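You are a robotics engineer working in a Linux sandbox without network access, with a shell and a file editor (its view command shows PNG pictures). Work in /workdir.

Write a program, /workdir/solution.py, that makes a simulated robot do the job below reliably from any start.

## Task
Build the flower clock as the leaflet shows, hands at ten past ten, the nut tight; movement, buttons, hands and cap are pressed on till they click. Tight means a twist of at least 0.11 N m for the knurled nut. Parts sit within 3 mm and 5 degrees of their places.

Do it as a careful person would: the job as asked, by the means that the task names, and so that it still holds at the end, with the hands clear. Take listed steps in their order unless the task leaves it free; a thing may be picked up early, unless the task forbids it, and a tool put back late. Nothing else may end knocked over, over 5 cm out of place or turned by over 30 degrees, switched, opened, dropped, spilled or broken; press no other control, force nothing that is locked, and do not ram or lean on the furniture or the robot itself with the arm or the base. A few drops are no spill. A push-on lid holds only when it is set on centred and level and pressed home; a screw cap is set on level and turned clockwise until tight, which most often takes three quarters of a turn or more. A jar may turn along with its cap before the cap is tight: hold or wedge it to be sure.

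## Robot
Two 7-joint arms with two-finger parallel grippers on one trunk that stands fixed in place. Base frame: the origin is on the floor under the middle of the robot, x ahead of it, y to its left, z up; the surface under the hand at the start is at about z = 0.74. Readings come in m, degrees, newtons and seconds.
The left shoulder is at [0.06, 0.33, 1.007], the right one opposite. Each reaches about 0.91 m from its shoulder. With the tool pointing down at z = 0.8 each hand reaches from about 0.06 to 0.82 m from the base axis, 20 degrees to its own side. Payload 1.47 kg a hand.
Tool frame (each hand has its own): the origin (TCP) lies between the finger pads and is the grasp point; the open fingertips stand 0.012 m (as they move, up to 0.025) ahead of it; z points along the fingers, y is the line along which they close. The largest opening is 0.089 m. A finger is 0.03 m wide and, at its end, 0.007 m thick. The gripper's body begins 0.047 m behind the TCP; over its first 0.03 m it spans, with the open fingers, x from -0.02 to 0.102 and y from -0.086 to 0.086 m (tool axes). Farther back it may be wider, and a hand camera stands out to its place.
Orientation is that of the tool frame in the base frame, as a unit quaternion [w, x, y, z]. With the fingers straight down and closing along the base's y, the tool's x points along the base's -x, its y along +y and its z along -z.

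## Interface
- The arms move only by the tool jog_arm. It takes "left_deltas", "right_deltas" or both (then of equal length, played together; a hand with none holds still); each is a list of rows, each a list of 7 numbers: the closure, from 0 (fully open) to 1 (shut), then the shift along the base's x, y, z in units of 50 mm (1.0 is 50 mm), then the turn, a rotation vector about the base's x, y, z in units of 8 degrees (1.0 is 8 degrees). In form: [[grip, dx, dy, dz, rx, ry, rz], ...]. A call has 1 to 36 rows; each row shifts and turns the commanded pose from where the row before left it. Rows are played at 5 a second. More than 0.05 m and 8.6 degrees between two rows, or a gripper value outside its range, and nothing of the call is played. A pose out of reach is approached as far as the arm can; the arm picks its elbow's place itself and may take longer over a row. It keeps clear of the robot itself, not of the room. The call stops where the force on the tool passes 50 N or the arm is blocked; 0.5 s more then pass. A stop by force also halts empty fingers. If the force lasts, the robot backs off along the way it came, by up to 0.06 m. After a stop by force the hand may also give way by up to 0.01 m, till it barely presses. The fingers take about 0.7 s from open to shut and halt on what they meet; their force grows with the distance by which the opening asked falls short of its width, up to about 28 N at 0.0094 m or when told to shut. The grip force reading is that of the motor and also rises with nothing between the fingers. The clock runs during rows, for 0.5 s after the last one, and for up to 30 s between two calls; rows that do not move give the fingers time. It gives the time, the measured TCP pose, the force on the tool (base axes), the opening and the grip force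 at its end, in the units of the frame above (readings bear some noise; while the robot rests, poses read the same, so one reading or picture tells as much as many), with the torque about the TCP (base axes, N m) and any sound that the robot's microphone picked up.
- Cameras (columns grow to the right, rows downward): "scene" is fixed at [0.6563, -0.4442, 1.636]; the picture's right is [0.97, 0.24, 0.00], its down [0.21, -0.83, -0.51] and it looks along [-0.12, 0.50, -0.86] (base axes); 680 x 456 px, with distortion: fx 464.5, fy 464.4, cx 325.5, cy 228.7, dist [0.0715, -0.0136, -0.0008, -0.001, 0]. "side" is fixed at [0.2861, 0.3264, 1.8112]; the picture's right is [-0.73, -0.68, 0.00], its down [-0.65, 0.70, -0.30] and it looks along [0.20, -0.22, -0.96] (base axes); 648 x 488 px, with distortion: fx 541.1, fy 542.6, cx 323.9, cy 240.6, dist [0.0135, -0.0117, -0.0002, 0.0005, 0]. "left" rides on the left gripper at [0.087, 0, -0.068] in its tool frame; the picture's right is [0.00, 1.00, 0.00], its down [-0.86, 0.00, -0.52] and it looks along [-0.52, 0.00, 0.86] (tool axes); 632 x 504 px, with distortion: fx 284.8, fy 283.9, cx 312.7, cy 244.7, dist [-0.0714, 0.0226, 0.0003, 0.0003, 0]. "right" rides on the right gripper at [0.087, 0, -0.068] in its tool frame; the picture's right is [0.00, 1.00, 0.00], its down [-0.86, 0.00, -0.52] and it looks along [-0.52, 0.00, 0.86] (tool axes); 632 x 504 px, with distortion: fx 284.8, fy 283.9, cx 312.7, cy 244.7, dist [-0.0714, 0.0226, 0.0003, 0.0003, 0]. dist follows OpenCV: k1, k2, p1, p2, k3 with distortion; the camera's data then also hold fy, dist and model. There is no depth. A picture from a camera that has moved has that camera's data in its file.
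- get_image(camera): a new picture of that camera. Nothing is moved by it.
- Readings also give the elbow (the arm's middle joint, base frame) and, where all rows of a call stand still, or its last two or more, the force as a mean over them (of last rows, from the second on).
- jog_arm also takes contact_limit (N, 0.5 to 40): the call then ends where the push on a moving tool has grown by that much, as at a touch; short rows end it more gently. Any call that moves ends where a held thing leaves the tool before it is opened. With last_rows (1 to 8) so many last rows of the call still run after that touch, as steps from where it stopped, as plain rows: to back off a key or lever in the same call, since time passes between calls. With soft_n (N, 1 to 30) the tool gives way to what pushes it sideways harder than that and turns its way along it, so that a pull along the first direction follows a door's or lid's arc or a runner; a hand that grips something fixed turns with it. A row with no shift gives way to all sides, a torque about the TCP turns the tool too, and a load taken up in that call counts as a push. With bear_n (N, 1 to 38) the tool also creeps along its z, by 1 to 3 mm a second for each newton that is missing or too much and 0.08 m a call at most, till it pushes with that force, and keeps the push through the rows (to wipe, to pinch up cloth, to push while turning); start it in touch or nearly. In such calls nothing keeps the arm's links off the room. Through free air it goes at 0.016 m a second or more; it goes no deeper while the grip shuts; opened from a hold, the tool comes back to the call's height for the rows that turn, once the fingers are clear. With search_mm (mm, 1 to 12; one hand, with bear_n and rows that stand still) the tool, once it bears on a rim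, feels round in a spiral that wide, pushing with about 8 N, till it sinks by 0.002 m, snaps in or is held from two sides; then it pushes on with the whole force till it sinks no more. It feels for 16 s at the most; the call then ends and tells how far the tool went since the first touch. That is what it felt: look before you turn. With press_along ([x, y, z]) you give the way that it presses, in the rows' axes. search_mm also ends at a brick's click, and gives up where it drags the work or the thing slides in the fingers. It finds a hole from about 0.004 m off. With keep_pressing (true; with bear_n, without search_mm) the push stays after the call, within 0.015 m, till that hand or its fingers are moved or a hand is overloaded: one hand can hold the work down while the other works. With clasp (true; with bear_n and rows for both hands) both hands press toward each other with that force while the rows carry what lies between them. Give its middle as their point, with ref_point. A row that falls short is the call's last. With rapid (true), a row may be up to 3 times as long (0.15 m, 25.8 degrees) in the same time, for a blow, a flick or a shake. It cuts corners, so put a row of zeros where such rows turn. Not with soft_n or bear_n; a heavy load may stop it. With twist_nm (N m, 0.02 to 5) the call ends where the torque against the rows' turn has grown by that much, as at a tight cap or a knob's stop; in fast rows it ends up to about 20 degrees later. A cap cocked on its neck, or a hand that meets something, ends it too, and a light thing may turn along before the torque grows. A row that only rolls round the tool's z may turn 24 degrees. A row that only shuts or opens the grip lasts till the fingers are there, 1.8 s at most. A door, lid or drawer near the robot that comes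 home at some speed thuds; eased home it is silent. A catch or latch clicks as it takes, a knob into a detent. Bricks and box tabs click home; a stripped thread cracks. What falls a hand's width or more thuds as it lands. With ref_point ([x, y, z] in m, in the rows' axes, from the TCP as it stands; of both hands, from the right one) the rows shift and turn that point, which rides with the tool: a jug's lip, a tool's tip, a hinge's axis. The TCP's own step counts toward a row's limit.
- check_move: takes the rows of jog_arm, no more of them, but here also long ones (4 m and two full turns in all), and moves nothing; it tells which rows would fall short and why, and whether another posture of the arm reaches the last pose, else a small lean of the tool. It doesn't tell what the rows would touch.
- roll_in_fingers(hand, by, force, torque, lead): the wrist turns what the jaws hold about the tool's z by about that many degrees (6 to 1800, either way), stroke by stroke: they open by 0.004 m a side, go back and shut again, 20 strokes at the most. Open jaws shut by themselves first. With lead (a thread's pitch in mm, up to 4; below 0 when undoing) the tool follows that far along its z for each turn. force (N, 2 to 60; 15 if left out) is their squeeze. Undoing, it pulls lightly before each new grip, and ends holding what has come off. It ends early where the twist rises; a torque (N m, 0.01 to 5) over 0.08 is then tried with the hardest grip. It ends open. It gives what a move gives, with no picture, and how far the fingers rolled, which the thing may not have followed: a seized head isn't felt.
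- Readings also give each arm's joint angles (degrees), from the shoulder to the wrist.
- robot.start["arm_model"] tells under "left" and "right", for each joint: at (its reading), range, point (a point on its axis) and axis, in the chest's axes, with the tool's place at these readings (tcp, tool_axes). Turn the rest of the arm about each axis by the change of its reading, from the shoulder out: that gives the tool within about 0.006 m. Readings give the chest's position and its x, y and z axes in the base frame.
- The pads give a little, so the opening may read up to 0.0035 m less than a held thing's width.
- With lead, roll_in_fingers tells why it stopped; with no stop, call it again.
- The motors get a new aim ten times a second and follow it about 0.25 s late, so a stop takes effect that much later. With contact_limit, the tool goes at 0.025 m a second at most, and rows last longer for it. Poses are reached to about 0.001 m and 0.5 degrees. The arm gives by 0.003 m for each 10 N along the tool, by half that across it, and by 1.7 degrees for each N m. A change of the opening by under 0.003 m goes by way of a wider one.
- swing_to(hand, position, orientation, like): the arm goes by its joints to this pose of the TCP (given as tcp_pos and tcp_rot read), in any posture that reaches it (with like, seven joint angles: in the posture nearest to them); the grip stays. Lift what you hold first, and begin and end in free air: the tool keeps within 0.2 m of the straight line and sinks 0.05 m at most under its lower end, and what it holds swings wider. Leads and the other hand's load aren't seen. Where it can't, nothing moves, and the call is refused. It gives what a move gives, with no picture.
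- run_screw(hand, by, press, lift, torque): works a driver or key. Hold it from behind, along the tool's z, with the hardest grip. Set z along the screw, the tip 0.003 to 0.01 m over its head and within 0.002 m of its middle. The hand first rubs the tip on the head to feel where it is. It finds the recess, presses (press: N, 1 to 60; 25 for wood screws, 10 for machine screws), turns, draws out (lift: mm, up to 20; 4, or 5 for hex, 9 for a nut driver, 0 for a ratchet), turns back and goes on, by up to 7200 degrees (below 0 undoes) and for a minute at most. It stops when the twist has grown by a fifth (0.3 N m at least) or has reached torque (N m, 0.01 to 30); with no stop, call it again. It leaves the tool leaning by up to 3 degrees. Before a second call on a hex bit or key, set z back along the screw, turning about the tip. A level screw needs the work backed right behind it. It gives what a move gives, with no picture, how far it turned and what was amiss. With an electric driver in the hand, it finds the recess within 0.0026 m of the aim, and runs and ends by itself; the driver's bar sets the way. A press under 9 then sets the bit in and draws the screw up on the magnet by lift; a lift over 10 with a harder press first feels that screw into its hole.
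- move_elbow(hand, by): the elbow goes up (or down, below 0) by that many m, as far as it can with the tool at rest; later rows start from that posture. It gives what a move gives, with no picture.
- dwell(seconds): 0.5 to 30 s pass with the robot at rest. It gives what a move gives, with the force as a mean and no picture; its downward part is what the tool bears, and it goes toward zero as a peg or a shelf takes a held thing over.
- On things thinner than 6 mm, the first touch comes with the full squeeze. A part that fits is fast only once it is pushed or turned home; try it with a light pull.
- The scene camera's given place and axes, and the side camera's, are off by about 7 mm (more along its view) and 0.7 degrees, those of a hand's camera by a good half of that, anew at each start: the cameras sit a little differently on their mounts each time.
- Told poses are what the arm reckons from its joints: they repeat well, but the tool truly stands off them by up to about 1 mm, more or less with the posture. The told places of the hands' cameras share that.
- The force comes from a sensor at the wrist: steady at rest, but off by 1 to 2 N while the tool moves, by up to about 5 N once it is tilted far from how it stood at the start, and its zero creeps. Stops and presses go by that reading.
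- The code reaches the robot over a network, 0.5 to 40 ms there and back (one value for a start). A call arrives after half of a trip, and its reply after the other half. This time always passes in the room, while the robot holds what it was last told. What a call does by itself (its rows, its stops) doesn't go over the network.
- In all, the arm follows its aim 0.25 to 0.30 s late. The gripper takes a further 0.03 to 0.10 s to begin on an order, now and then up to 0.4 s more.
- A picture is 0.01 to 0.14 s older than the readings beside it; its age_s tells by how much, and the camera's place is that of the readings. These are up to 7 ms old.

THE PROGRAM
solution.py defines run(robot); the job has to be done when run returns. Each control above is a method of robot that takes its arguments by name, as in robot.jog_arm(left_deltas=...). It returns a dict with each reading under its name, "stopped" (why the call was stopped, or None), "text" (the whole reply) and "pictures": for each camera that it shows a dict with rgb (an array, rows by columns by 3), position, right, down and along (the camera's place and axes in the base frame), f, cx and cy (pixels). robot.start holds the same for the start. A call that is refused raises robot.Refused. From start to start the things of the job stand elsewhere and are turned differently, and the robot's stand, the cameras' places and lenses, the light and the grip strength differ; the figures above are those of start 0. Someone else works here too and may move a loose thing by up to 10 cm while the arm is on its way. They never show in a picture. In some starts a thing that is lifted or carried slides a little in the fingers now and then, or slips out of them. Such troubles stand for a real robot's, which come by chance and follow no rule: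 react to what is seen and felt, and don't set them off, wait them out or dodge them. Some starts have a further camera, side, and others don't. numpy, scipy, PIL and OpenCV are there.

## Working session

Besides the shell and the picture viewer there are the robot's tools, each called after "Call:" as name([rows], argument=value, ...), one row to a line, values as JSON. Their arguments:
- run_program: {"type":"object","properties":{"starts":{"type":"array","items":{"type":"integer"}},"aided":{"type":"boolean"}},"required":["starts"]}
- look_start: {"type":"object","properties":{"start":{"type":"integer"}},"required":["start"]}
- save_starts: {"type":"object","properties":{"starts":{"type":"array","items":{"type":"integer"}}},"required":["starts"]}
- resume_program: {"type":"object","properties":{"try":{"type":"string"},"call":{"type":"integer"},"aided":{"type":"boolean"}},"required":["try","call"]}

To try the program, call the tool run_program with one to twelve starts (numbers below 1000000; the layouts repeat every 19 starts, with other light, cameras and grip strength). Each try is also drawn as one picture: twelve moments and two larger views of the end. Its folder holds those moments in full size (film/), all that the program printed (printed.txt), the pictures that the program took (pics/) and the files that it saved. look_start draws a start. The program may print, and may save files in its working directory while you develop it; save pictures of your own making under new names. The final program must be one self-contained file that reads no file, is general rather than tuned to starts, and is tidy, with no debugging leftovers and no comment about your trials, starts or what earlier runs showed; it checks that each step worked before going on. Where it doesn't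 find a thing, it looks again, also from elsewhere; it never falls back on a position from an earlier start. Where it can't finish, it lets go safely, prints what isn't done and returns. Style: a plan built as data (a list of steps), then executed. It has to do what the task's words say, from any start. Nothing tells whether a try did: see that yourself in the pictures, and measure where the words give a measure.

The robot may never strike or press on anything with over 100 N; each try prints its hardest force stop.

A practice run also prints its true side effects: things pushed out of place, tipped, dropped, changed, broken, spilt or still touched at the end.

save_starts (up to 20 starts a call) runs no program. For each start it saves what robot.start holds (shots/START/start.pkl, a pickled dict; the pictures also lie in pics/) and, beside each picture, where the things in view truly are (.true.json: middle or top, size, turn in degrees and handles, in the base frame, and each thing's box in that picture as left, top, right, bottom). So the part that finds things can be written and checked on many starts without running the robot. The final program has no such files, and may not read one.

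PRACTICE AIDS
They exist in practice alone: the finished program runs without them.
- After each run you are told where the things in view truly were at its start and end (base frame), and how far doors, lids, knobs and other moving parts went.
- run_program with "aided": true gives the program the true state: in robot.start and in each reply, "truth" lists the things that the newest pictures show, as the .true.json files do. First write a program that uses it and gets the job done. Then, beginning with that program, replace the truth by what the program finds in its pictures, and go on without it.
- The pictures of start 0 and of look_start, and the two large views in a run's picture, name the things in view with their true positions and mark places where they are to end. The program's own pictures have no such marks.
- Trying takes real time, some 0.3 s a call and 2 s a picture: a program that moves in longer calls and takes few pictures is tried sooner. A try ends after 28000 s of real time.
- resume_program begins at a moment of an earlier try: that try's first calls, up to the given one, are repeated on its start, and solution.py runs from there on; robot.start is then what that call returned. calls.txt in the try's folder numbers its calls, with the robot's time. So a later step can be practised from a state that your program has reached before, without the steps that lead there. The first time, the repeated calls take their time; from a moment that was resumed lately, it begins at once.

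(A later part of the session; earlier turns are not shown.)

```bash
cd /workdir && cat src/f_arm.py src/g_planner.py
```

```text
# ---------------------------------------------------------------- the arms

ROW_SHIFT, ROW_TURN = 50 * MM, 8.0
WRIST_BEHIND_TCP = 0.247
GIVE = 0.55 * MM            # how far the tool yields upward for each newton
OUTWARD_DRIFT = 0.22        # pressed down, it would slide away from the shoulder by this share of the way
LONGEST_REACH = 0.718       # from the shoulder to the wrist
SWINGING_HEIGHT = 0.91      # of the TCP


class Trouble(Exception):
    """Something went wrong that another attempt may mend."""


@dataclass
class Load:
    """A part in the fingers; its pose is in the tool's frame."""
    kind: Kind
    grip: Grip
    pose: Pose

    def __post_init__(self):
        self.as_taken = self.pose


def tool_yaw(tool):
    return azimuth(tool.R[:, 1]) - 90


class Arm:
    """One arm with its gripper and camera. Its pose is kept in the frame in which its camera is told."""

    def __init__(self, robot, hand):
        self.robot, self.hand = robot, hand
        self.side = 1 if hand == "left" else -1
        self.shoulder = np.array([0.06, 0.33 * self.side, 1.007])
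        self.home = np.array([0.34, 0.47 * self.side, 1.0])
        self.bias, self.correction = np.zeros(3), None
        self.opening, self.load, self.sounds = OPEN, None, []
        self.free_push = self.free_twist = 0.0
        self.read(robot.start)

    def read(self, reply):
        w, x, y, z = reply[self.hand + "_tcp_rot"]
        self.pose = Pose(self.bias + reply[self.hand + "_tcp_pos"], Rotation.from_quat([x, y, z, w]).as_matrix())
        self.width = max(reply[self.hand + "_gripper_width"], 0.0)
        self.squeeze = reply[self.hand + "_grasp_force"]
        self.push = reply[self.hand + "_wrist_force"][2]
        self.twist = reply[self.hand + "_ft_torque"][2]
        self.roll = reply[self.hand + "_joint angles"][6]
        self.elbow = reply[self.hand + "_elbow"] - self.shoulder
        self.stopped = reply.get("stopped")
        self.sounds += re.findall("snap|pop", str(reply.get("heard")))

    def look(self):
        view = HandView(self.robot.get_image(camera=self.hand)["pictures"][self.hand], self.width, self.correction)
        self.bias += 0.4 * (view.tool.p - self.pose.p)
        self.pose = view.tool
        return view

    def holds(self):
        return abs(self.width - self.load.grip.width) < 3 * MM and self.squeeze > 0.8

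    @property
    def clicked(self):
        return self.sounds[-1:] == ["snap"]

    def rows(self, shift=(0, 0, 0), rotation=(0, 0, 0), step=40 * MM, turn_step=8.4):
        count = int(np.ceil(max(np.linalg.norm(shift) / step, np.linalg.norm(rotation) / turn_step, 1)))
        row = np.r_[1 - self.opening / OPEN, np.array(shift) / ROW_SHIFT / count, np.array(rotation) / ROW_TURN / count]
        return [row.tolist()] * count

    def rows_between(self, start, goal, step=40 * MM):
        return self.rows(goal.p - start.p, turn_of(goal.R @ start.R.T), step)

    def play(self, rows, **limits):
        """Plays rows; tells whether one of the limits ended them."""
        for first in range(0, len(rows), 36):
            self.read(self.robot.jog_arm(**{self.hand + "_deltas": rows[first:first + 36]}, **limits))
            if self.load and not self.holds():
                self.load = None
                raise Trouble("the part slipped out of the fingers")
            if self.stopped and not limits:
                raise Trouble(self.stopped)
            if self.stopped:
                return True
        return False

    def rest(self, count=3):
        self.play(self.rows() * count)

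    def move(self, goal, step=20 * MM):
        self.play(self.rows_between(self.pose, goal, step) + self.rows())

    def shift(self, by, step=20 * MM):
        self.play(self.rows(by, step=step) + self.rows())

    def feel(self, by, limit=2.0, step=2 * MM, aside=None):
        """Moves, after a small step aside, till the tool meets something; tells whether it did."""
        rows = [] if aside is None else self.rows(aside, step=step)
        return self.play(rows + self.rows(by, step=step) + self.rows(), contact_limit=limit)

    def weave(self, radius, limit, petals=4, sink=0.0):
        """Goes to and fro in a rosette, sinking at each petal; ends where the tool is held back."""
        rosette = [heading(90 * k) * radius * np.sin(np.pi * k) - UP * sink * np.ceil(k)
                   for k in np.arange(8 * petals + 1) / 8]
        self.play([self.rows(step)[0] for step in np.diff(rosette, axis=0)], contact_limit=limit)

    def wiggle(self, radius, force):
        """Rubs across what is below, so that the load finds its hole."""
        self.shift(self.downward * GIVE * force)
        self.weave(radius, force + 2)

    def caught(self):
        """Tells by a light pull whether the load is fast to something; if so, the pull is undone."""
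        self.ease()
        self.play(self.rows(UP * 3 * MM) + self.rows() * 3)
        caught = self.push < self.free_push - 1.3
        if caught:
            self.shift(-UP * 3 * MM)
        return caught

    def open_to(self, opening):
        self.opening, self.load = min(opening, OPEN), None
        self.play(self.rows())

    def close_on(self, load):
        self.opening = load.grip.width - 2.5 * MM if load.grip.gentle else 0.0
        self.free_twist = self.twist
        self.play(self.rows())
        self.load = load
        if not self.holds():
            self.load = None
            raise Trouble("the fingers did not close on the part")

    @property
    def downward(self):
        """The way to move for a push straight down."""
        return -UP - OUTWARD_DRIFT * heading(azimuth(self.pose.p - self.shoulder))

    def ease(self):
        """Backs off till the tool hardly presses."""
        for _ in range(3):
            if self.push - self.free_push < 1.2:
                break
            self.shift(-self.downward * 0.9 * GIVE * (self.push - self.free_push))

    def wrist(self, tool):
        return tool.p - WRIST_BEHIND_TCP * tool.R[:, 2] - self.shoulder

    def roll_at(self, tool):
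        """The last joint's angle at a pose, with the elbow straight up."""
        return wrap(180 + self.side * (tool_yaw(tool) - azimuth(self.wrist(tool))))

    def upright_at(self, point, roll):
        """The tool pointing straight down at a point, with the last joint at roll."""
        return Pose(point, pointing_down(azimuth(point - self.shoulder) + self.side * (roll - 180)))

    def spin_to(self, goal):
        """The turn about the vertical that leads to a goal within the last joint's range."""
        roll = self.roll + wrap(self.roll_at(self.pose) - self.roll)
        return self.side * (self.roll_at(goal) - roll) + wrap(azimuth(self.wrist(goal)) - azimuth(self.wrist(self.pose)))

    def strain(self, tool):
        """A cost for being near either end of the arm's reach or of the last joint's range, or across the body."""
        reach, radius = np.linalg.norm(self.wrist(tool)), flat(self.wrist(tool))
        roll, across = abs(self.roll_at(tool)), -self.side * tool.p[1]
        if reach > LONGEST_REACH or radius < 0.2 or roll > 152 or across > 0.27:
            return np.inf
        return (max(reach - 0.676, 0) / 0.008 + max(0.25 - radius, 0) / 0.008 + max(roll - 115, 0) / 5
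                + max(across - 0.12, 0) / 0.02)

    @property
    def askew(self):
        """Whether the elbow has drifted far to one side."""
        return abs(self.elbow @ heading(azimuth(self.wrist(self.pose)) + 90)) > 0.06

    def within_reach(self, tool):
        """A pose, drawn toward the shoulder if it is too far from it."""
        wrist = self.wrist(tool)
        excess = flat(wrist) - np.sqrt((LONGEST_REACH + 3 * MM) ** 2 - wrist[2] ** 2)
        return tool.shifted(-heading(azimuth(wrist)) * max(excess, 0))

    def travel(self, way_out, way_in):
        """Goes through two lists of poses, between which the tool turns; tells whether it arrived."""
        spin = self.spin_to(way_in[-1])
        start, end = way_out[-1], way_in[0]
        rest = turn_of(turn(-UP * spin) @ end.R @ start.R.T)
        between = [Pose(start.p + share * (end.p - start.p), turn(UP * spin * share) @ turn(rest * share) @ start.R)
                   for share in np.linspace(0, 1, int(abs(spin) / 100) + 2)[1:-1]]
        path, rows = [self.pose, *way_out, *between, *way_in], []
        for a, b in zip(path, path[1:]):
            if np.linalg.norm(b.p - a.p) > 0.1 * MM or not np.allclose(a.R, b.R):
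                lifting = b is way_out[0]
                rows += self.rows_between(a, b, 20 * MM if lifting else 40 * MM) + self.rows() * lifting
        self.play(rows + self.rows())
        self.free_push, miss = self.push, way_in[-1].inverse() * self.pose
        return np.linalg.norm(miss.p) < 6 * MM and np.linalg.norm(turn_of(miss.R)) < 4

    def swing(self, goal):
        """Goes by its joints to a pose, arriving with the elbow straight up; tells whether there was a way."""
        x, y, z, w = Rotation.from_matrix(goal.R).as_quat().tolist()
        like = [-self.side * azimuth(self.wrist(goal)), 10, 0, 100, 0, 70, float(self.roll_at(goal))]
        try:
            self.read(self.robot.swing_to(hand=self.hand, position=goal.p.tolist(), orientation=[w, x, y, z], like=like))
        except self.robot.Refused:
            return False
        return True


# ---------------------------------------------------------------- choosing grasps and placings

TRAVEL_HEIGHT = 68 * MM     # of the fingertips and their load over the mat
GRIPPER_BODY = np.vstack([box((-22, 22), (-86, -60, -30, 0, 30, 60, 86), (-47,)), box((60, 102), (-24, 0, 24), (-47,)),
                          box((-38, 38, 80, 117), (-40, 0, 40), (-77,))]
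                         + [circle(55 * MM, -z * MM, count=12) for z in (110, 170, 250)])


def finger_points(width, play):
    """Points on the fingers while they open and close on a width: first the tips, then higher up."""
    inner, outer = width / 2 / MM, (width / 2 + play) / MM
    spans = (inner + 1, inner + 6, outer + 6)
    points = np.vstack([box((-12, -6, 0, 6, 12), spans, (0,)), box((-17, 17), spans, (-4, -13, -22, -31, -41)),
                        box((-9, 0, 9), (outer + 12.8,), (-13,)), box((-17, 0, 17), (outer + 19,), (-38,))])
    return np.vstack([points, points * (1, -1, 1)]) + (0, 0, tip_reach(width))


@dataclass
class Grasp:
    arm: Arm
    load: Load
    tool: Pose
    play: float
    on_ground: bool             # its height is set by what lies under the fingertips


class Planner:
    """Weighs poses of the tool against the scene, in which one thing may be left out."""

    def __init__(self, scene, without=None, tight=False):
        self.scene, self.tight = scene, tight
        self.heights = stamp(scene.fixed, scene.solids(without, doubtful=not tight))
        self.near, self.wide, self.far = (cv2.dilate(self.heights, disc(size)) for size in (1 if tight else 3, 7, 9))

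    def sinking(self, tool, fingers, clearance=0.0):
        """How far the tool must rise to be clear, and a cost for how narrowly it is clear then."""
        fingers, body = tool(fingers), tool(GRIPPER_BODY)
        under = cells(fingers)
        rise = max((self.near[under] - fingers[:, 2]).max() + clearance, (self.far[cells(body)] - body[:, 2]).max() + 3 * MM, 0)
        return rise, np.clip((self.wide[under] - fingers[:, 2] - rise) / MM, 0, 6).max()

    def grasps(self, arm, thing, grip):
        """The ways in which an arm can take a grip on a thing, with their costs."""
        play = min(grip.play, 3 * MM) if self.tight else grip.play
        fingers, pose, sites = finger_points(grip.width, play), thing.pose, grip.sites
        axes, floor = pose.R, grip.floor
        if thing.kind.round and not thing.upright:
            axes, floor = np.eye(3), None
            if pose.tilt < 165:
                sites = [(sites[0][0], azimuth(pose.R[:, 2]) + flip) for flip in (0, 180)]
        leans, offsets = (np.linspace(min(values), max(values), 3 * len(values) - 2) if self.tight else values
                          for values in (grip.leans, grip.offsets))
        for (site, yaw), lean, offset in itertools.product(sites, leans, offsets):
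            R = axes @ pointing_down(yaw, lean)
            tool = Pose(pose(site) - R @ (offset * MM, 0, tip_reach(grip.width) - grip.bite), R)
            strain = arm.strain(tool)
            if strain == np.inf:
                continue
            rise, narrow = self.sinking(tool, fingers, grip.clearance)
            if floor is not None:
                rise = max(rise, floor + grip.clearance - (pose.inverse() * tool)(fingers)[:, 2].min())
            bite = grip.bite - rise * np.cos(np.radians(lean))
            along = offset * MM - rise * np.sin(np.radians(lean))
            if bite >= grip.least_bite and abs(along) < 11 * MM:
                tool = tool.shifted(UP * rise)
                cost = (strain + narrow + 6 * (grip.bite - bite) / (grip.bite - grip.least_bite) + abs(along) / (3 * MM)
                        + max(lean / 6, -lean / 4) + abs(arm.spin_to(tool)) / 50)
                yield cost, Grasp(arm, Load(thing.kind, grip, tool.inverse() * pose), tool, play, rise > 0)

    def fittings(self, arm, load, seat):
        """The poses on the clock that the arm can give its load at a seat, with their costs."""
        fingers = finger_points(load.grip.width, 3.5 * MM)
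        short_of_seat = 3 * MM if load.kind.tumbles else 1 * MM + max(-load.pose.inverse()(fingers)[:, 2].min(), 2 * MM)
        for yaw in range(0, 360 if load.kind.round else 1, 15):
            target = seat * Pose.level((0, 0, 0), yaw)
            tool = self.scene.clock.pose * target * load.pose.inverse()
            rise, narrow = self.sinking(tool.shifted(UP * short_of_seat), fingers)
            if rise < 0.5 * MM:
                yield arm.strain(tool) + narrow, tool, target

    @cached_property
    def free_spot(self):
        """A bare place on the mat that both arms reach."""
        bare = (abs(self.heights - self.scene.mat_height) < 0.5 * MM).astype(np.uint8)
        room = cv2.distanceTransform(bare, cv2.DIST_L2, 5) * CELL
        reach = np.hypot(GRID[..., 0] - 0.06, abs(GRID[..., 1]) + 0.33)
        merit = np.minimum(room, 65 * MM) - 0.3 * np.maximum(reach - 0.65, 0) - 0.01 * reach
        return GRID[np.unravel_index(merit.argmax(), merit.shape)] + UP * self.scene.mat_height

    def set_downs(self, arm, load):
        """Poses of the tool that leave its load on a stand of its own or else at the free spot, upright
        or on its side, with their costs."""
        kind, fingers = load.kind, finger_points(load.grip.width, 4 * MM)
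        for stand, yaw in itertools.product(kind.stands, range(0, 360, 15)):
            place = self.scene.board * stand * Pose.level((0, 0, 0), yaw)
            tool = place * Pose(load.pose.p, load.as_taken.R).inverse()
            drop, narrow = self.sinking(tool, fingers)
            if self.heights[cells(place.p)] < place.p[2] + 0.5 * MM:
                yield arm.strain(tool) + 3 * drop / MM + narrow, tool.shifted(UP * drop)
        for lean, yaw in itertools.product(() if kind.stands else LEANS + (60,), range(0, 360, 20)):
            R = pointing_down(yaw, lean)
            part = Thing(kind, Pose((0, 0, 0), R) * load.pose)
            if part.pose.tilt > (108 if kind.tumbles else 20):
                continue
            tipping = part.pose.tilt / 5 if part.pose.tilt < 42 else 20 + abs(part.pose.tilt - 85) / 3
            lowest = min(solid[:, 2].min() for solid in part.body)
            tool = Pose(self.free_spot - (*part.middle[:2], lowest), R)
            drop, narrow = self.sinking(tool, fingers)
            if drop < 8 * MM:
                yield arm.strain(tool) + tipping + drop / MM + narrow + abs(lean) / 15, tool.shifted(UP * drop)

    def best_grasp(self, arms, thing, seat, surcharge):
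        """The cheapest grasp that lets an arm fit the thing at a seat or, failing that, bring it to the free spot."""
        kind = thing.kind
        options = [(cost + surcharge(grasp) + 18 * (grip is kind.carry), grasp)
                   for grip in [kind.grip] * thing.upright + [kind.carry]
                   for arm in arms for cost, grasp in self.grasps(arm, thing, grip)]
        best, best_cost, endings = None, np.inf, {}
        for cost, grasp in sorted(options, key=lambda option: option[0]):
            if cost >= best_cost:
                break
            arm, load = grasp.arm, grasp.load
            key = (arm, load.grip, *np.round(load.pose.p / MM), *np.round(load.pose.R[:, 2 if kind.round else 0], 1))
            if key not in endings:
                ways = self.fittings(arm, load, seat) if load.grip is kind.grip else self.set_downs(arm, load)
                endings[key] = min((way[0] for way in ways), default=np.inf)
            if cost + endings[key] < best_cost:
                best, best_cost = grasp, cost + endings[key]
        return best

    def viewpoints(self, arm, thing, grasp):
        """Poses of the open tool from which the camera has a clear sight of a thing, with their costs."""
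        fingers, top = finger_points(OPEN, 0), thing.middle + UP * thing.kind.height / 2
        others = [Pose(grasp.tool.p, pointing_down(yaw, lean)) for yaw in range(0, 360, 30) for lean in (0, 24, 48)]
        for option, extra in itertools.product([grasp.tool] + others, (0, 50 * MM, 110 * MM)):
            tool = Pose((*option.p[:2], self.scene.mat_height + TRAVEL_HEIGHT + 26 * MM + extra), option.R)
            sight = top + np.linspace(0, 0.5, 40)[:, None] * (tool(CAMERA_MOUNT.p) - top)
            blocked = np.clip((self.near[cells(sight)] - sight[:, 2]).max() / MM, 0, 10)
            if self.sinking(tool, fingers)[0] == 0:
                turned = np.linalg.norm(turn_of(option.R @ grasp.tool.R.T))
                yield 0.3 * arm.strain(tool) + 2 * blocked + turned / 25 + extra / (25 * MM), tool
```

```bash
cd /workdir && sed -n 1,300p src/h_builder.py
```

```text
# ---------------------------------------------------------------- doing the steps

SURVEY = [(0.42, 0.38), (0.68, 0.36), (0.40, -0.30), (0.66, -0.28), (0.64, 0.0), (0.40, 0.05)]
WIGGLES = np.array([1.2, 1.6, 2.2, 3.0]) * MM
TIGHT, WRIST_RANGE = 0.17, 150


def cheapest(options, trouble):
    """The option whose cost, its first entry, is least."""
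    best = min(options, key=lambda option: option[0], default=[np.inf])
    if best[0] == np.inf:
        raise Trouble(trouble)
    return best


class Builder:
    """Carries out steps, one arm at a time, while the other waits at the side."""

    def __init__(self, robot, plan):
        self.left, self.right = Arm(robot, "left"), Arm(robot, "right")
        self.arm = self.left
        self.scene = Scene()
        self.loose = [step.kind for step in plan]
        self.base, self.fitted = CASE, []
        self.bad_grasps = []
        self.offered = False    # whether the present step's part may have been left on its seat

    # ------------------------------------------------------------ getting about

    def use(self, arm):
        if arm is not self.arm:
            self.park()
            self.arm = arm

    def park(self, roll=0.0):
        """Takes the arm to its waiting place at the side."""
        arm = self.arm
        home = arm.upright_at(arm.home, roll)
        if not self.swing(home):
            arm.travel([arm.pose], [home])
            arm.swing(home)

    def swing(self, goal):
        """Rises, and swings to high over a goal; tells whether there was a way."""
        arm = self.arm
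        start, end = (self.drawn_back(tool.shifted(UP * max(SWINGING_HEIGHT - tool.p[2], 0))) for tool in (arm.pose, goal))
        if arm.pose.p[2] < SWINGING_HEIGHT - 5 * MM or flat(start.p - arm.pose.p) > 5 * MM:
            arm.travel([self.lifted(arm.pose)], [arm.within_reach(start)])
        return arm.swing(arm.within_reach(end))

    def lifted(self, tool):
        """A pose, raised if need be till the fingers and their load clear all that stands on the board."""
        load = self.arm.load
        points = np.vstack([finger_points(30 * MM, 0)] + ([load.pose(solid) for solid in load.kind.body] if load else []))
        mat = self.scene.mat_height if self.scene.board else NOMINAL_MAT_HEIGHT
        return self.arm.within_reach(tool.shifted(UP * max(mat + TRAVEL_HEIGHT - tool(points)[:, 2].min(), 0)))

    def drawn_back(self, tool):
        """A pose, drawn back if need be to where the tool can turn without brushing the leaflet."""
        board = self.scene.board
        return tool.shifted(-board.R[:, 0] * max(board.inverse()(tool.p)[0] - 0.08, 0)) if board else tool

    def go(self, goal):
        """Brings the tool over a goal, at the travelling height or above; a posture gone askew is set right first."""
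        arm, end = self.arm, self.lifted(goal)
        for again in (False, True):
            start = self.lifted(arm.pose)
            near = flat(end.p - start.p) < 60 * MM and np.linalg.norm(turn_of(end.R @ start.R.T)) < 20
            if again or arm.askew and not (near or arm.load):
                self.swing(end)
                start, near = arm.pose, False
            way_out, way_in = ([], []) if near else ([self.drawn_back(start)], [self.drawn_back(end)])
            if arm.travel([start, *way_out], [*way_in, end]):
                return
        raise Trouble("the arm fell short")

    def look_from(self, arm, tool):
        self.use(arm)
        arm.opening = arm.opening if arm.load else OPEN
        self.go(tool)
        return arm.look()

    # ------------------------------------------------------------ finding things

    def survey(self):
        """Looks over the table, finds where the cameras truly sit, and enters all that is seen."""
        scene, seen = self.scene, []
        for self.arm in (self.right, self.left):
            self.park(-145)
        for roll in (-145, -60, 60):
            for x, y in SURVEY:
                arm = self.left if y > 0.2 else self.right
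                seen.append((arm, self.look_from(arm, arm.upright_at((x, y, 1.0), roll))))
            if scene.locate_board([view for _, view in seen]):
                break
        else:
            raise Trouble("the work board was not found")
        for _, view in seen:
            scene.note(scene.detect(view, [DIAL, CASE]))
        mat_height = np.mean([self.calibrate(self.right, self.find(CASE)),
                              self.calibrate(self.left, self.find(DIAL)) - DIAL_STAND.p[2]])
        views = [HandView(view.picture, view.width, arm.correction) for arm, view in seen]
        scene.locate_board(views, mat_height, 0.1 * MM)
        scene.clock = self.find(CASE)
        scene.forget(scene.clock)
        for view in views:
            scene.note(scene.detect(view, [MOVEMENT]))
        for view in views:
            scene.note(scene.detect(view, self.small_kinds()))

    def calibrate(self, arm, thing):
        """Finds a camera's correction from a close picture of a large level thing; returns the thing's height."""
        kind = thing.kind
        for roll in (-135, -90, -45):
            view = self.look_from(arm, arm.upright_at(thing.pose.p + UP * (kind.height + 95 * MM), roll))
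            pose = roughly(view, kind.shape, [thing.pose.shifted(UP * dz * MM) for dz in (-6, -2, 2, 6)], 25)[0]
            fit = Fit([view], kind.shape, pose, [5 * MM] * 3 + [1, 1, 2], reaches=(8, 6, 4, 3, 2, 1.5))
            if fit.support > 0.7:
                in_camera = view.camera.inverse() * fit.pose
                arm.correction = camera_correction(view, fit.pose)
                if arm.correction:
                    thing.pose, thing.scale = (view.told * arm.correction * in_camera).levelled(), np.inf
                    return thing.pose.p[2]
            else:
                self.scene.forget(thing)
                thing = self.find(kind, self.lookouts(thing.pose.p))
        raise Trouble(f"the {arm.hand} camera could not be calibrated")

    def small_kinds(self):
        return [kind for kind in dict.fromkeys(self.loose) if kind.small]

    def lookouts(self, near):
        """Arms and poses that between them show the whole work area, those nearest to a point first."""
        board = self.scene.board
        places = [board((x, y, 0.2)) for y in (-0.45, -0.3, -0.15, 0, 0.15, 0.3, 0.42) for x in (-0.16, 0.03, 0.15)]
        for place in sorted(places, key=lambda place: flat(place - near)):
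            arm = self.arm if self.arm.load else self.left if place[1] > 0.08 else self.right
            tool = arm.upright_at(place, -120)
            if board.inverse()(place)[0] > 0.1:
                tool = Pose(place - 20 * MM * board.R[:, 0], pointing_down(180, 25))
            if arm.strain(tool) < np.inf:
                yield arm, tool

    def failures(self, thing):
        return sum(flat(bad.tool(bad.load.pose.p) - thing.pose.p) < 20 * MM for bad in self.bad_grasps
                   if bad.load.kind is thing.kind)

    def find(self, kind, lookouts=None):
        """The likeliest loose thing of a kind. The lookouts are gone through till a likely one is known;
        if none are given, it is searched for only when none at all is known."""
        scene = self.scene
        if lookouts is None:
            lookouts = iter(()) if scene.known(kind) else self.lookouts(self.arm.pose.p)
        while all(thing.doubtful or self.failures(thing) > 2 for thing in scene.known(kind)):
            lookout = next(lookouts, None)
            if lookout is None:
                break
            view = self.look_from(*lookout)
            kinds = self.small_kinds() if kind.small else [kind]
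            scene.note(scene.detect(view, kinds, tumbled=BUTTONS + [kind]))
        if not scene.known(kind):
            raise Trouble(f"no {kind.name} was found")
        return max(scene.known(kind), key=lambda thing: thing.score - 0.15 * self.failures(thing))

    def inspect(self, thing, viewpoints):
        """A thing as it lies now, seen from close by, or None; one that is tipped is seen from two places."""
        view = self.look_from(self.arm, cheapest(viewpoints, f"the {thing.kind.name} cannot be seen")[1])
        thing = self.scene.review(view, self.small_kinds(), thing)
        others = [(cost, tool) for cost, tool in viewpoints
                  if cost < np.inf and flat(tool(CAMERA_MOUNT.p) - view.camera.p) > 40 * MM]
        if thing and thing.kind.round and 15 < thing.pose.tilt < 165 and others:
            views = [self.look_from(self.arm, cheapest(others, "")[1]), view]
            pose = thing.turned_over().pose if thing.pose.R[:, 2] @ (view.camera.p - thing.middle) < 0 else thing.pose
            thing.pose = fit_freely(views, thing.kind, pose, [], (6, 4, 3, 2, 1.5)).pose
        if thing and thing.kind.round and thing.upright:
            thing.pose = thing.pose.levelled()
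        return thing

    def load_solids(self, view):
        load = self.arm.load
        return [view.tool(load.pose(solid)) for solid in load.kind.body] if load else []

    def note_small_things(self, view):
        view.hidden |= view.mask(self.load_solids(view), 25)
        kinds = self.small_kinds()
        self.scene.note(self.scene.detect(view, kinds, tumbled=kinds) if kinds else [])

    def see_clock(self, view, behind=()):
        """Renews the clock's pose from a picture; tells whether it is about where it was."""
        clock, behind = self.scene.clock, [*behind, *self.load_solids(view)]
        guess = roughly(view, clock.kind.shape, [clock.pose.levelled()], 14, behind)[0]
        fit = Fit([view], clock.kind.shape, guess, [3 * MM, 3 * MM, 1.5 * MM, 0.15, 0.15, 4], behind=behind,
                  reaches=(8, 5, 3, 2, 1.5))
        if fit.support > 0.55 and fit.count > 60:
            clock.pose = fit.pose
        return clock.pose is fit.pose

    def find_clock(self):
        """Looks at the clock from above, and for it elsewhere if it is gone; returns the picture that shows it."""
        clock = self.scene.clock
        for arm, tool in self.lookouts(clock.pose.p):
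            view = self.look_from(arm, tool)
            view.hidden |= view.mask(self.load_solids(view), 3)
            for thing in self.scene.detect(view, [self.base]):
                clock.pose = thing.pose
                if self.see_clock(view):
                    return view
        raise Trouble("the clock was not found")

    def see_load(self, view):
        """Renews the held part's pose; tells whether it sits as it was taken or has slid down between the fingers."""
        load, bare, axes = self.arm.load, view.unmasked(), view.tool.R
        kind, taken = load.kind, view.tool * load.as_taken
        tilt_doubt, yaw_doubt = (0.3, 0.01) if kind.round else (1.5, 1.5)
        guess = roughly(bare, kind.shape, kind.swivelled(taken), 3)[0]
        fit = Fit([bare], kind.shape, guess, [2 * MM, 1 * MM, 0.4 * MM, 0.3, tilt_doubt, yaw_doubt], axes)
        guesses = [pose.nudged(np.r_[0, 0, 0, axes[:, 1] * tilt]) for tilt in (0, -8, 8, -16, 16) for pose in kind.swivelled(taken)]
        guess = roughly(bare, kind.shape, guesses, 24, normal=np.cross(axes[:, 1], UP))[0]
        slid = Fit([bare], kind.shape, guess, [0.6 * MM, 1 * MM, 2 * MM, 0.3, 4, yaw_doubt], axes)
        points = np.vstack(kind.body)
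        moved = np.linalg.norm(view.project(slid.pose(points)) - view.project(taken(points)), axis=1).mean()
        if moved > 4 and slid.support > max(fit.support + 0.05, 0.5):
            fit = slid
        if fit.support > 0.4:
            load.pose = view.tool.inverse() * fit.pose
        change = load.as_taken.inverse() * load.pose
        self.dbg = (round(moved, 1), round(slid.support, 2), round(fit.support, 2), fit is slid)
        return change.tilt < 12 if load.grip.gentle else np.linalg.norm(change.p) < 3 * MM and change.tilt < 6

    # ------------------------------------------------------------ taking and leaving things

    def plan_grasp(self, thing, seat):
        def surcharge(grasp):
            like = [bad for bad in self.bad_grasps if bad.arm is grasp.arm and flat(bad.tool.p - grasp.tool.p) < 25 * MM
                    and np.linalg.norm(turn_of(bad.tool.R @ grasp.tool.R.T)) < 25]
            return 3 * (grasp.arm is not self.arm) + 6 * len(like)
        for tight in (False, True):
            planner = Planner(self.scene, thing, tight)
            grasp = planner.best_grasp((self.left, self.right), thing, seat, surcharge)
            if grasp:
                break
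        else:
            print(f"a {thing.kind.name} is seen where it cannot be gripped")
            self.scene.forget(thing)
        return planner, grasp

    def take(self, step):
        """Ends with the step's part in a hand that can fit it; an awkward one is first brought to a free spot."""
        lookouts = None
        for _ in range(12):
            thing = self.find(step.kind, lookouts)
            lookouts = lookouts or self.lookouts(thing.pose.p)
            planner, grasp = self.plan_grasp(thing, step.seat)
            if grasp is None:
                continue
            self.use(grasp.arm)
            if step.kind is DIAL:
                self.look_ahead(step, grasp)
            self.bad_grasps.append(grasp)
            thing = self.inspect(thing, list(planner.viewpoints(self.arm, thing, grasp)))
            if thing is None:
                continue
            self.bad_grasps.pop()
            grasp = self.plan_grasp(thing, step.seat)[1]
            if grasp and grasp.arm is self.arm:
                self.grasp(thing, grasp)
                if grasp.load.grip is step.kind.grip:
                    return
                self.set_down()
        raise Trouble(f"the {step.kind.name} could not be taken")

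    def look_ahead(self, step, grasp):
        """Renews the clock's pose for a part so large that it will hide the clock."""
        if not self.see_clock(self.look_from(grasp.arm, self.fitting(step, grasp.arm, grasp.load)[0])):
            raise Trouble("the clock is not where it was")

    def grasp(self, thing, grasp):
        arm, load, grip = self.arm, grasp.load, grasp.load.grip
        self.bad_grasps.append(grasp)
        arm.opening = min(grip.width + 2 * grasp.play, OPEN)
        self.go(grasp.tool)
        arm.move(grasp.tool.shifted(UP * 14 * MM))
        lift = min(grip.clearance, 0.8 * MM) + tip_reach(grip.width) - tip_reach(arm.opening)
        by_touch = grasp.on_ground and grip.clearance < 1.5 * MM
        if arm.feel(grasp.tool.p - arm.pose.p - UP * (lift + 2.5 * MM) * by_touch):
            if arm.pose.p[2] + lift - grasp.tool.p[2] > (5 if thing.kind.height > 5 * MM else 3) * MM:
                raise Trouble(f"the fingers met something over the {thing.kind.name}")
            arm.shift(UP * lift)
        elif by_touch:
            arm.move(grasp.tool)
        missed = grasp.tool.p - arm.pose.p
        missed[2] *= not by_touch or abs(missed[2]) > 1.5 * MM
        arm.close_on(Load(load.kind, grip, load.pose.shifted(grasp.tool.R.T @ missed * (1, 0, 1))))
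        arm.sounds.clear()
        self.bad_grasps.pop()
        self.scene.forget(thing)

    def release(self):
```

```bash
cd /workdir && sed -n 300,560p src/h_builder.py; cat src/i_plan.py
```

```text
    def release(self):
        arm = self.arm
        arm.open_to(arm.load.grip.width + 7 * MM)

    def set_down(self):
        """Leaves the held part at a spot that is seen to be free."""
        arm, load, self.offered = self.arm, self.arm.load, False
        for _ in range(3):
            options = ((cost + abs(arm.spin_to(tool)) / 50, tool) for cost, tool in Planner(self.scene).set_downs(arm, load))
            tool = cheapest(options, "no place is free")[1]
            self.go(tool)
            self.note_small_things(arm.look())
            if all(flat(thing.middle - tool(load.pose.p)) > 40 * MM for thing in self.scene.things):
                break
        arm.move(tool.shifted(UP * 20 * MM))
        arm.feel(-UP * 26 * MM, step=3 * MM)
        thing = Thing(load.kind, arm.pose * load.pose, score=2.0)
        thing.pose = thing.pose.levelled() if thing.pose.tilt < 45 else thing.pose
        self.release()
        self.scene.things.append(thing)

    # ------------------------------------------------------------ fitting them

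    def gap(self, target):
        """How high the held part is over its place on the clock."""
        return (self.arm.pose * self.arm.load.pose).p[2] - (self.scene.clock.pose * target).p[2]

    def line_up(self, target, within):
        """Moves the held part, at its height, till the camera shows it nearly over its place; returns the shift
        that is still to be made."""
        arm, kind = self.arm, self.arm.load.kind
        for last in (False, False, True):
            view = arm.look()
            if not self.see_load(view):
                raise Trouble(f"the {kind.name} has slid in the fingers")
            if kind is not DIAL and not self.see_clock(view):
                raise Trouble("the clock is not where it was")
            place, held = self.scene.clock.pose * target, arm.pose * arm.load.pose
            shift, rotation = (place.p - held.p) * (1, 1, 0), turn_of(place.R @ held.R.T)
            rotation *= np.linalg.norm(rotation) > (2 if kind.round else 0.8 if not kind.small else 1.3)
            if last or flat(shift) < within and not rotation.any():
                return shift
            arm.move(held.nudged(np.r_[shift, rotation]) * arm.load.pose.inverse())

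    def fitting(self, step, arm, load):
        """The pose in which an arm best puts its load on, and the load's place on the clock then."""
        def effort(tool):
            return abs(arm.roll_at(tool) * arm.side - 120) / 15 if step.kind is NUT else abs(arm.spin_to(tool)) / 50
        options = Planner(self.scene).fittings(arm, load, step.seat)
        return cheapest(((cost + effort(tool), tool, target) for cost, tool, target in options),
                        f"the place of the {step.name} cannot be reached")[1:]

    def bring(self, step):
        """Brings the held part to just over the start of its close fit; returns its place on the clock."""
        arm = self.arm
        tool, target = self.fitting(step, arm, arm.load)
        self.offered = True
        self.go(tool)
        aside = self.line_up(target, 6 * MM)
        if arm.feel(-UP * (self.gap(target) - step.entry - 2.5 * MM), step=5 * MM, aside=aside):
            arm.shift(UP * 3 * MM)
        return target

    def lower(self, step, target):
        """Lowers the held part till it rests on its seat, feeling round for the way if it rests too high."""
        arm = self.arm

        def settles(aside=None):
            tips = arm.pose(finger_points(arm.width, 0))[:, 2].min()
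            rest = step.rest + max((arm.pose * arm.load.pose).p[2] - tips, 0)
            if not arm.clicked and not arm.feel(-UP * (self.gap(target) - rest + 5 * MM), step.touch, aside=aside):
                raise Trouble(f"nothing was felt under the {step.name}")
            return arm.clicked or self.gap(target) < rest + max(2 * MM, (step.entry - rest) / 2)

        for radius in WIGGLES:
            if settles(self.line_up(target, 1.2 * MM)):
                return
            arm.wiggle(radius, min(step.touch, 3))
            if settles():
                return
            if arm.caught():
                break
        raise Trouble(f"the {step.name} would not go on")

    def lay(self, step, target):
        """Nothing is to be done: the part rests on its seat."""

    def press(self, step, target):
        """Presses the part home till it clicks, with a light rub in between; a click unheard is felt by a pull."""
        arm = self.arm
        for share, rub in [(0.5, 0), (1.0, 1.2), (1.5, 1.6), (1.5, 0)]:
            if not arm.clicked:
                arm.feel(arm.downward * (2 * GIVE * share * step.force + 2 * MM), share * step.force)
            if rub and not arm.clicked:
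                arm.wiggle(rub * MM, 3)
        if not (arm.clicked or arm.caught()):
            raise Trouble(f"the {step.name} did not click")

    def screw(self, step, target):
        """Runs the nut down stroke by stroke, leaning on it so that the case cannot turn along, and tightens it."""
        arm = self.arm
        for _ in range(16):
            arm.shift(arm.downward * GIVE * step.force)
            stroke = arm.rows(rotation=-UP * (WRIST_RANGE + arm.side * arm.roll), turn_step=20)
            tight = arm.play(stroke, twist_nm=0.06) and self.tighten(step)
            arm.ease()
            if tight:
                return
            self.regrip(target)
        raise Trouble("the nut did not come tight")

    def tighten(self, step):
        """Turns in small steps till the twist is enough; gives up if the wrist's range ends or the twist fades."""
        arm, twists = self.arm, []
        while arm.side * arm.roll > -WRIST_RANGE - 10 and len(twists) < 24:
            slipping = len(twists) > 3 and 0.07 < twists[-1] < twists[-4] + 0.02
            wanted = 2.5 * step.force if slipping else 1.5 * step.force
            arm.shift(arm.downward * GIVE * max(wanted - (arm.push - arm.free_push), 0))
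            arm.play(arm.rows(rotation=-UP * 5, turn_step=3) + arm.rows() * 4)
            twists.append(arm.twist - arm.free_twist)
            if twists[-1] > TIGHT and np.mean(twists[-2:]) > 0.8 * TIGHT:
                return True
            if len(twists) > 4 and max(twists[-4:]) < 0.05:
                break
        return False

    def regrip(self, target):
        """Lets the nut go, winds the wrist back, and grips the nut again on its axis."""
        arm, grip = self.arm, self.arm.load.grip
        arm.open_to(grip.width + 10 * MM)
        arm.play(arm.rows(rotation=UP * (WRIST_RANGE - arm.side * arm.roll), turn_step=23) + arm.rows() * 2)
        nut = self.scene.clock.pose * target
        if not self.see_clock(arm.look(), [nut(solid * (1, 1, 1.6)) for solid in NUT.body]):
            raise Trouble("the clock is not where it was")
        nut = self.scene.clock.pose * target
        tool = Pose(nut.p + UP * (grip.clearance + tip_reach(grip.width)), pointing_down(tool_yaw(arm.pose)))
        arm.move(tool)
        arm.close_on(Load(NUT, grip, tool.inverse() * nut))

    # ------------------------------------------------------------ checking

    def seen_at(self, view, step, height):
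        """The step's part as a picture shows it at about a height over its seat."""
        clock, kind = self.scene.clock, step.kind
        place = (clock.pose * step.seat).shifted(UP * height)
        behind = [solid for solid in clock.body if solid[:, 2].max() > place.p[2] + kind.height + 1 * MM]
        spread = [0.5 * MM, 0.5 * MM, 2 * MM, 0.01, 0.01, 0.01 if kind.round else 4]
        reaches = (8, 5, 3, 2, 1.5) if not kind.small else (4, 3, 2, 1.5)
        place = roughly(view, kind.shape, kind.swivelled(place), 2, behind)[0] if kind.swivel else place
        return judge(view, kind, Fit([view], kind.shape, place, spread, behind=behind, reaches=reaches), behind)

    def on_seat(self, step, heights=(0,)):
        """The step's part, if it is seen on its seat or at one of the heights over it."""
        arm, clock = self.arm, self.scene.clock
        for turned in (0, 70, 70):
            place = clock.pose * step.seat
            spin = -turned * arm.side * np.sign(arm.roll)
            self.go(Pose(place.p if turned else arm.pose.p, turn(UP * spin) @ arm.pose.R))
            view = arm.look()
            if step.kind is DIAL or self.see_clock(view, [place(solid) for solid in step.kind.body]):
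                seen = max((self.seen_at(view, step, height) for height in heights), key=lambda thing: thing.score)
                if seen.score > 0.75 * FOUND and flat(seen.pose.p - (clock.pose * step.seat).p) < 2.5 * MM:
                    return seen
        return None

    def confirm(self, step, seen):
        """Whether the step's part, as seen, is in its place; if so, it is taken for a part of the clock."""
        if seen is None:
            return False
        miss, loose = (self.scene.clock.pose * step.seat).inverse() * seen.pose, step.fasten is Builder.lay
        if loose and abs(miss.p[2]) > 3.5 * MM or abs(miss.yaw) > (3 if loose else 5):
            return False
        self.add_to_clock(step.kind, seen.pose if step.kind is DIAL else seen.pose * Pose(-miss.p))
        return True

    def add_to_clock(self, kind, pose):
        clock = self.scene.clock
        if kind is DIAL:
            below = pose.inverse() * clock.pose
            self.fitted = [(CASE, below)] + [(part, below * seat) for part, seat in self.fitted]
            self.base, clock.pose = DIAL, pose
        else:
            self.fitted.append((kind, clock.pose.inverse() * pose))
        clock.kind = assembly(self.base, self.fitted)
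        self.loose.remove(kind)
        self.scene.things = [thing for thing in self.scene.things if thing.kind in self.loose]

    def let_go(self):
        """Leaves what the hand holds at a free spot, or where it is if it is fast there, and raises the hand."""
        arm = self.arm
        if arm.load and not arm.caught():
            self.set_down()
        arm.open_to(min(arm.width + 8 * MM, OPEN))
        self.go(arm.pose)

    def take_in_place(self, step, thing):
        """Grips the step's part where it was left, on or over its seat."""
        planner = Planner(self.scene)
        options = planner.grasps(self.arm, thing, step.kind.grip)
        grasp = cheapest(options, f"the {step.name} cannot be reached")[1]
        self.grasp(thing, grasp)

    def over_seat(self, step):
        """An arm and a pose from which it sees the step's seat."""
        place = self.scene.clock.pose * step.seat
        options = [(arm.strain(tool) + 3 * (arm is not self.arm), arm, tool)
                   for arm in (self.left, self.right) for lean in (0, 24)
                   for tool in [Pose(place.p, pointing_down(azimuth(place.p - arm.shoulder) + 180, lean))]]
        return cheapest(options, f"the place of the {step.name} cannot be reached")[1:]

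    def carry_out(self, step):
        """Does one step, in several attempts if need be; tells whether it is done."""
        fast, self.offered = False, False
        for attempt in range(8):
            try:
                seen = None
                if attempt:
                    self.let_go()
                    overview = self.find_clock()
                    if self.offered:
                        self.look_from(*self.over_seat(step))
                        seen = self.on_seat(step, np.arange(0, 21, 4) * MM)
                    if fast and self.confirm(step, seen):
                        return True
                    if not seen:
                        self.note_small_things(overview)
                fast, target = step.fasten is Builder.lay, step.seat
                if seen:
                    self.take_in_place(step, seen)
                else:
                    self.take(step)
                    target = self.bring(step)
                self.lower(step, target)
                step.fasten(self, step, target)
                fast = True
                self.release()
                if self.confirm(step, self.on_seat(step)):
                    return True
                print(f"{step.name}: it is not seen in its place")
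            except (Trouble, self.arm.robot.Refused) as trouble:
                print(f"{step.name}: {trouble}")
        return False

    def withdraw(self):
        """Empties the hand and takes it clear of the work."""
        for _ in range(3):
            try:
                self.let_go()
                return self.park()
            except (Trouble, self.arm.robot.Refused) as trouble:
                print(trouble)


# ---------------------------------------------------------------- the plan

@dataclass
class Step:
    """One part to be fitted. Seats are given on the case until the dial is on, and on the dial after that."""
    name: str
    kind: Kind
    seat: Pose
    entry: float                # the height over the seat at which the part starts onto its close fit
    fasten: object              # the builder's method that makes it fast
    force: float = 0.0
    touch: float = 2.0          # the force at which lowering it ends
    rest: float = 0.0           # the height over the seat at which it then stands


def make_plan():
    """The steps of the leaflet, in its order."""
    def on_shaft(height, hour=0.0):
        return Pose.level(UP * height * MM, -30 * hour)

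    buttons = [Step(f"{BUTTONS[hour % 4].name} at {hour or 12}", BUTTONS[hour % 4], Pose(on_dial(hour, PEG_CIRCLE)),
                    3.7 * MM, Builder.press, force=10, touch=4) for hour in range(12)]
    return [
        Step("movement", MOVEMENT, on_shaft(9), 4.4 * MM, Builder.press, force=20, touch=3),
        Step("rubber washer", RUBBER_WASHER, on_shaft(23.1), 15.2 * MM, Builder.lay),
        Step("dial", DIAL, on_shaft(32), 19.8 * MM, Builder.lay, touch=2.5),
        Step("brass washer", BRASS_WASHER, on_shaft(0), 6.3 * MM, Builder.lay),
        Step("nut", NUT, on_shaft(1.8), 4.5 * MM, Builder.screw, force=8, rest=4.5 * MM),
        *buttons,
        Step("hour hand", HOUR_HAND, on_shaft(11, 10 + 10 / 60), 5 * MM, Builder.press, force=10, touch=3),
        Step("minute hand", MINUTE_HAND, on_shaft(16, 10 / 5), 5.5 * MM, Builder.press, force=10, touch=3),
        Step("cap", CAP, on_shaft(22), 5 * MM, Builder.press, force=10, touch=7),
    ]


def run(robot):
    plan = make_plan()
    builder = Builder(robot, plan)
    try:
        builder.survey()
        while plan and builder.carry_out(plan[0]):
            plan.pop(0)
    except (Trouble, robot.Refused) as trouble:
        print(trouble)
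    builder.withdraw()
    print("Not done: " + ", ".join(step.name for step in plan) if plan else "The clock is built.")
```

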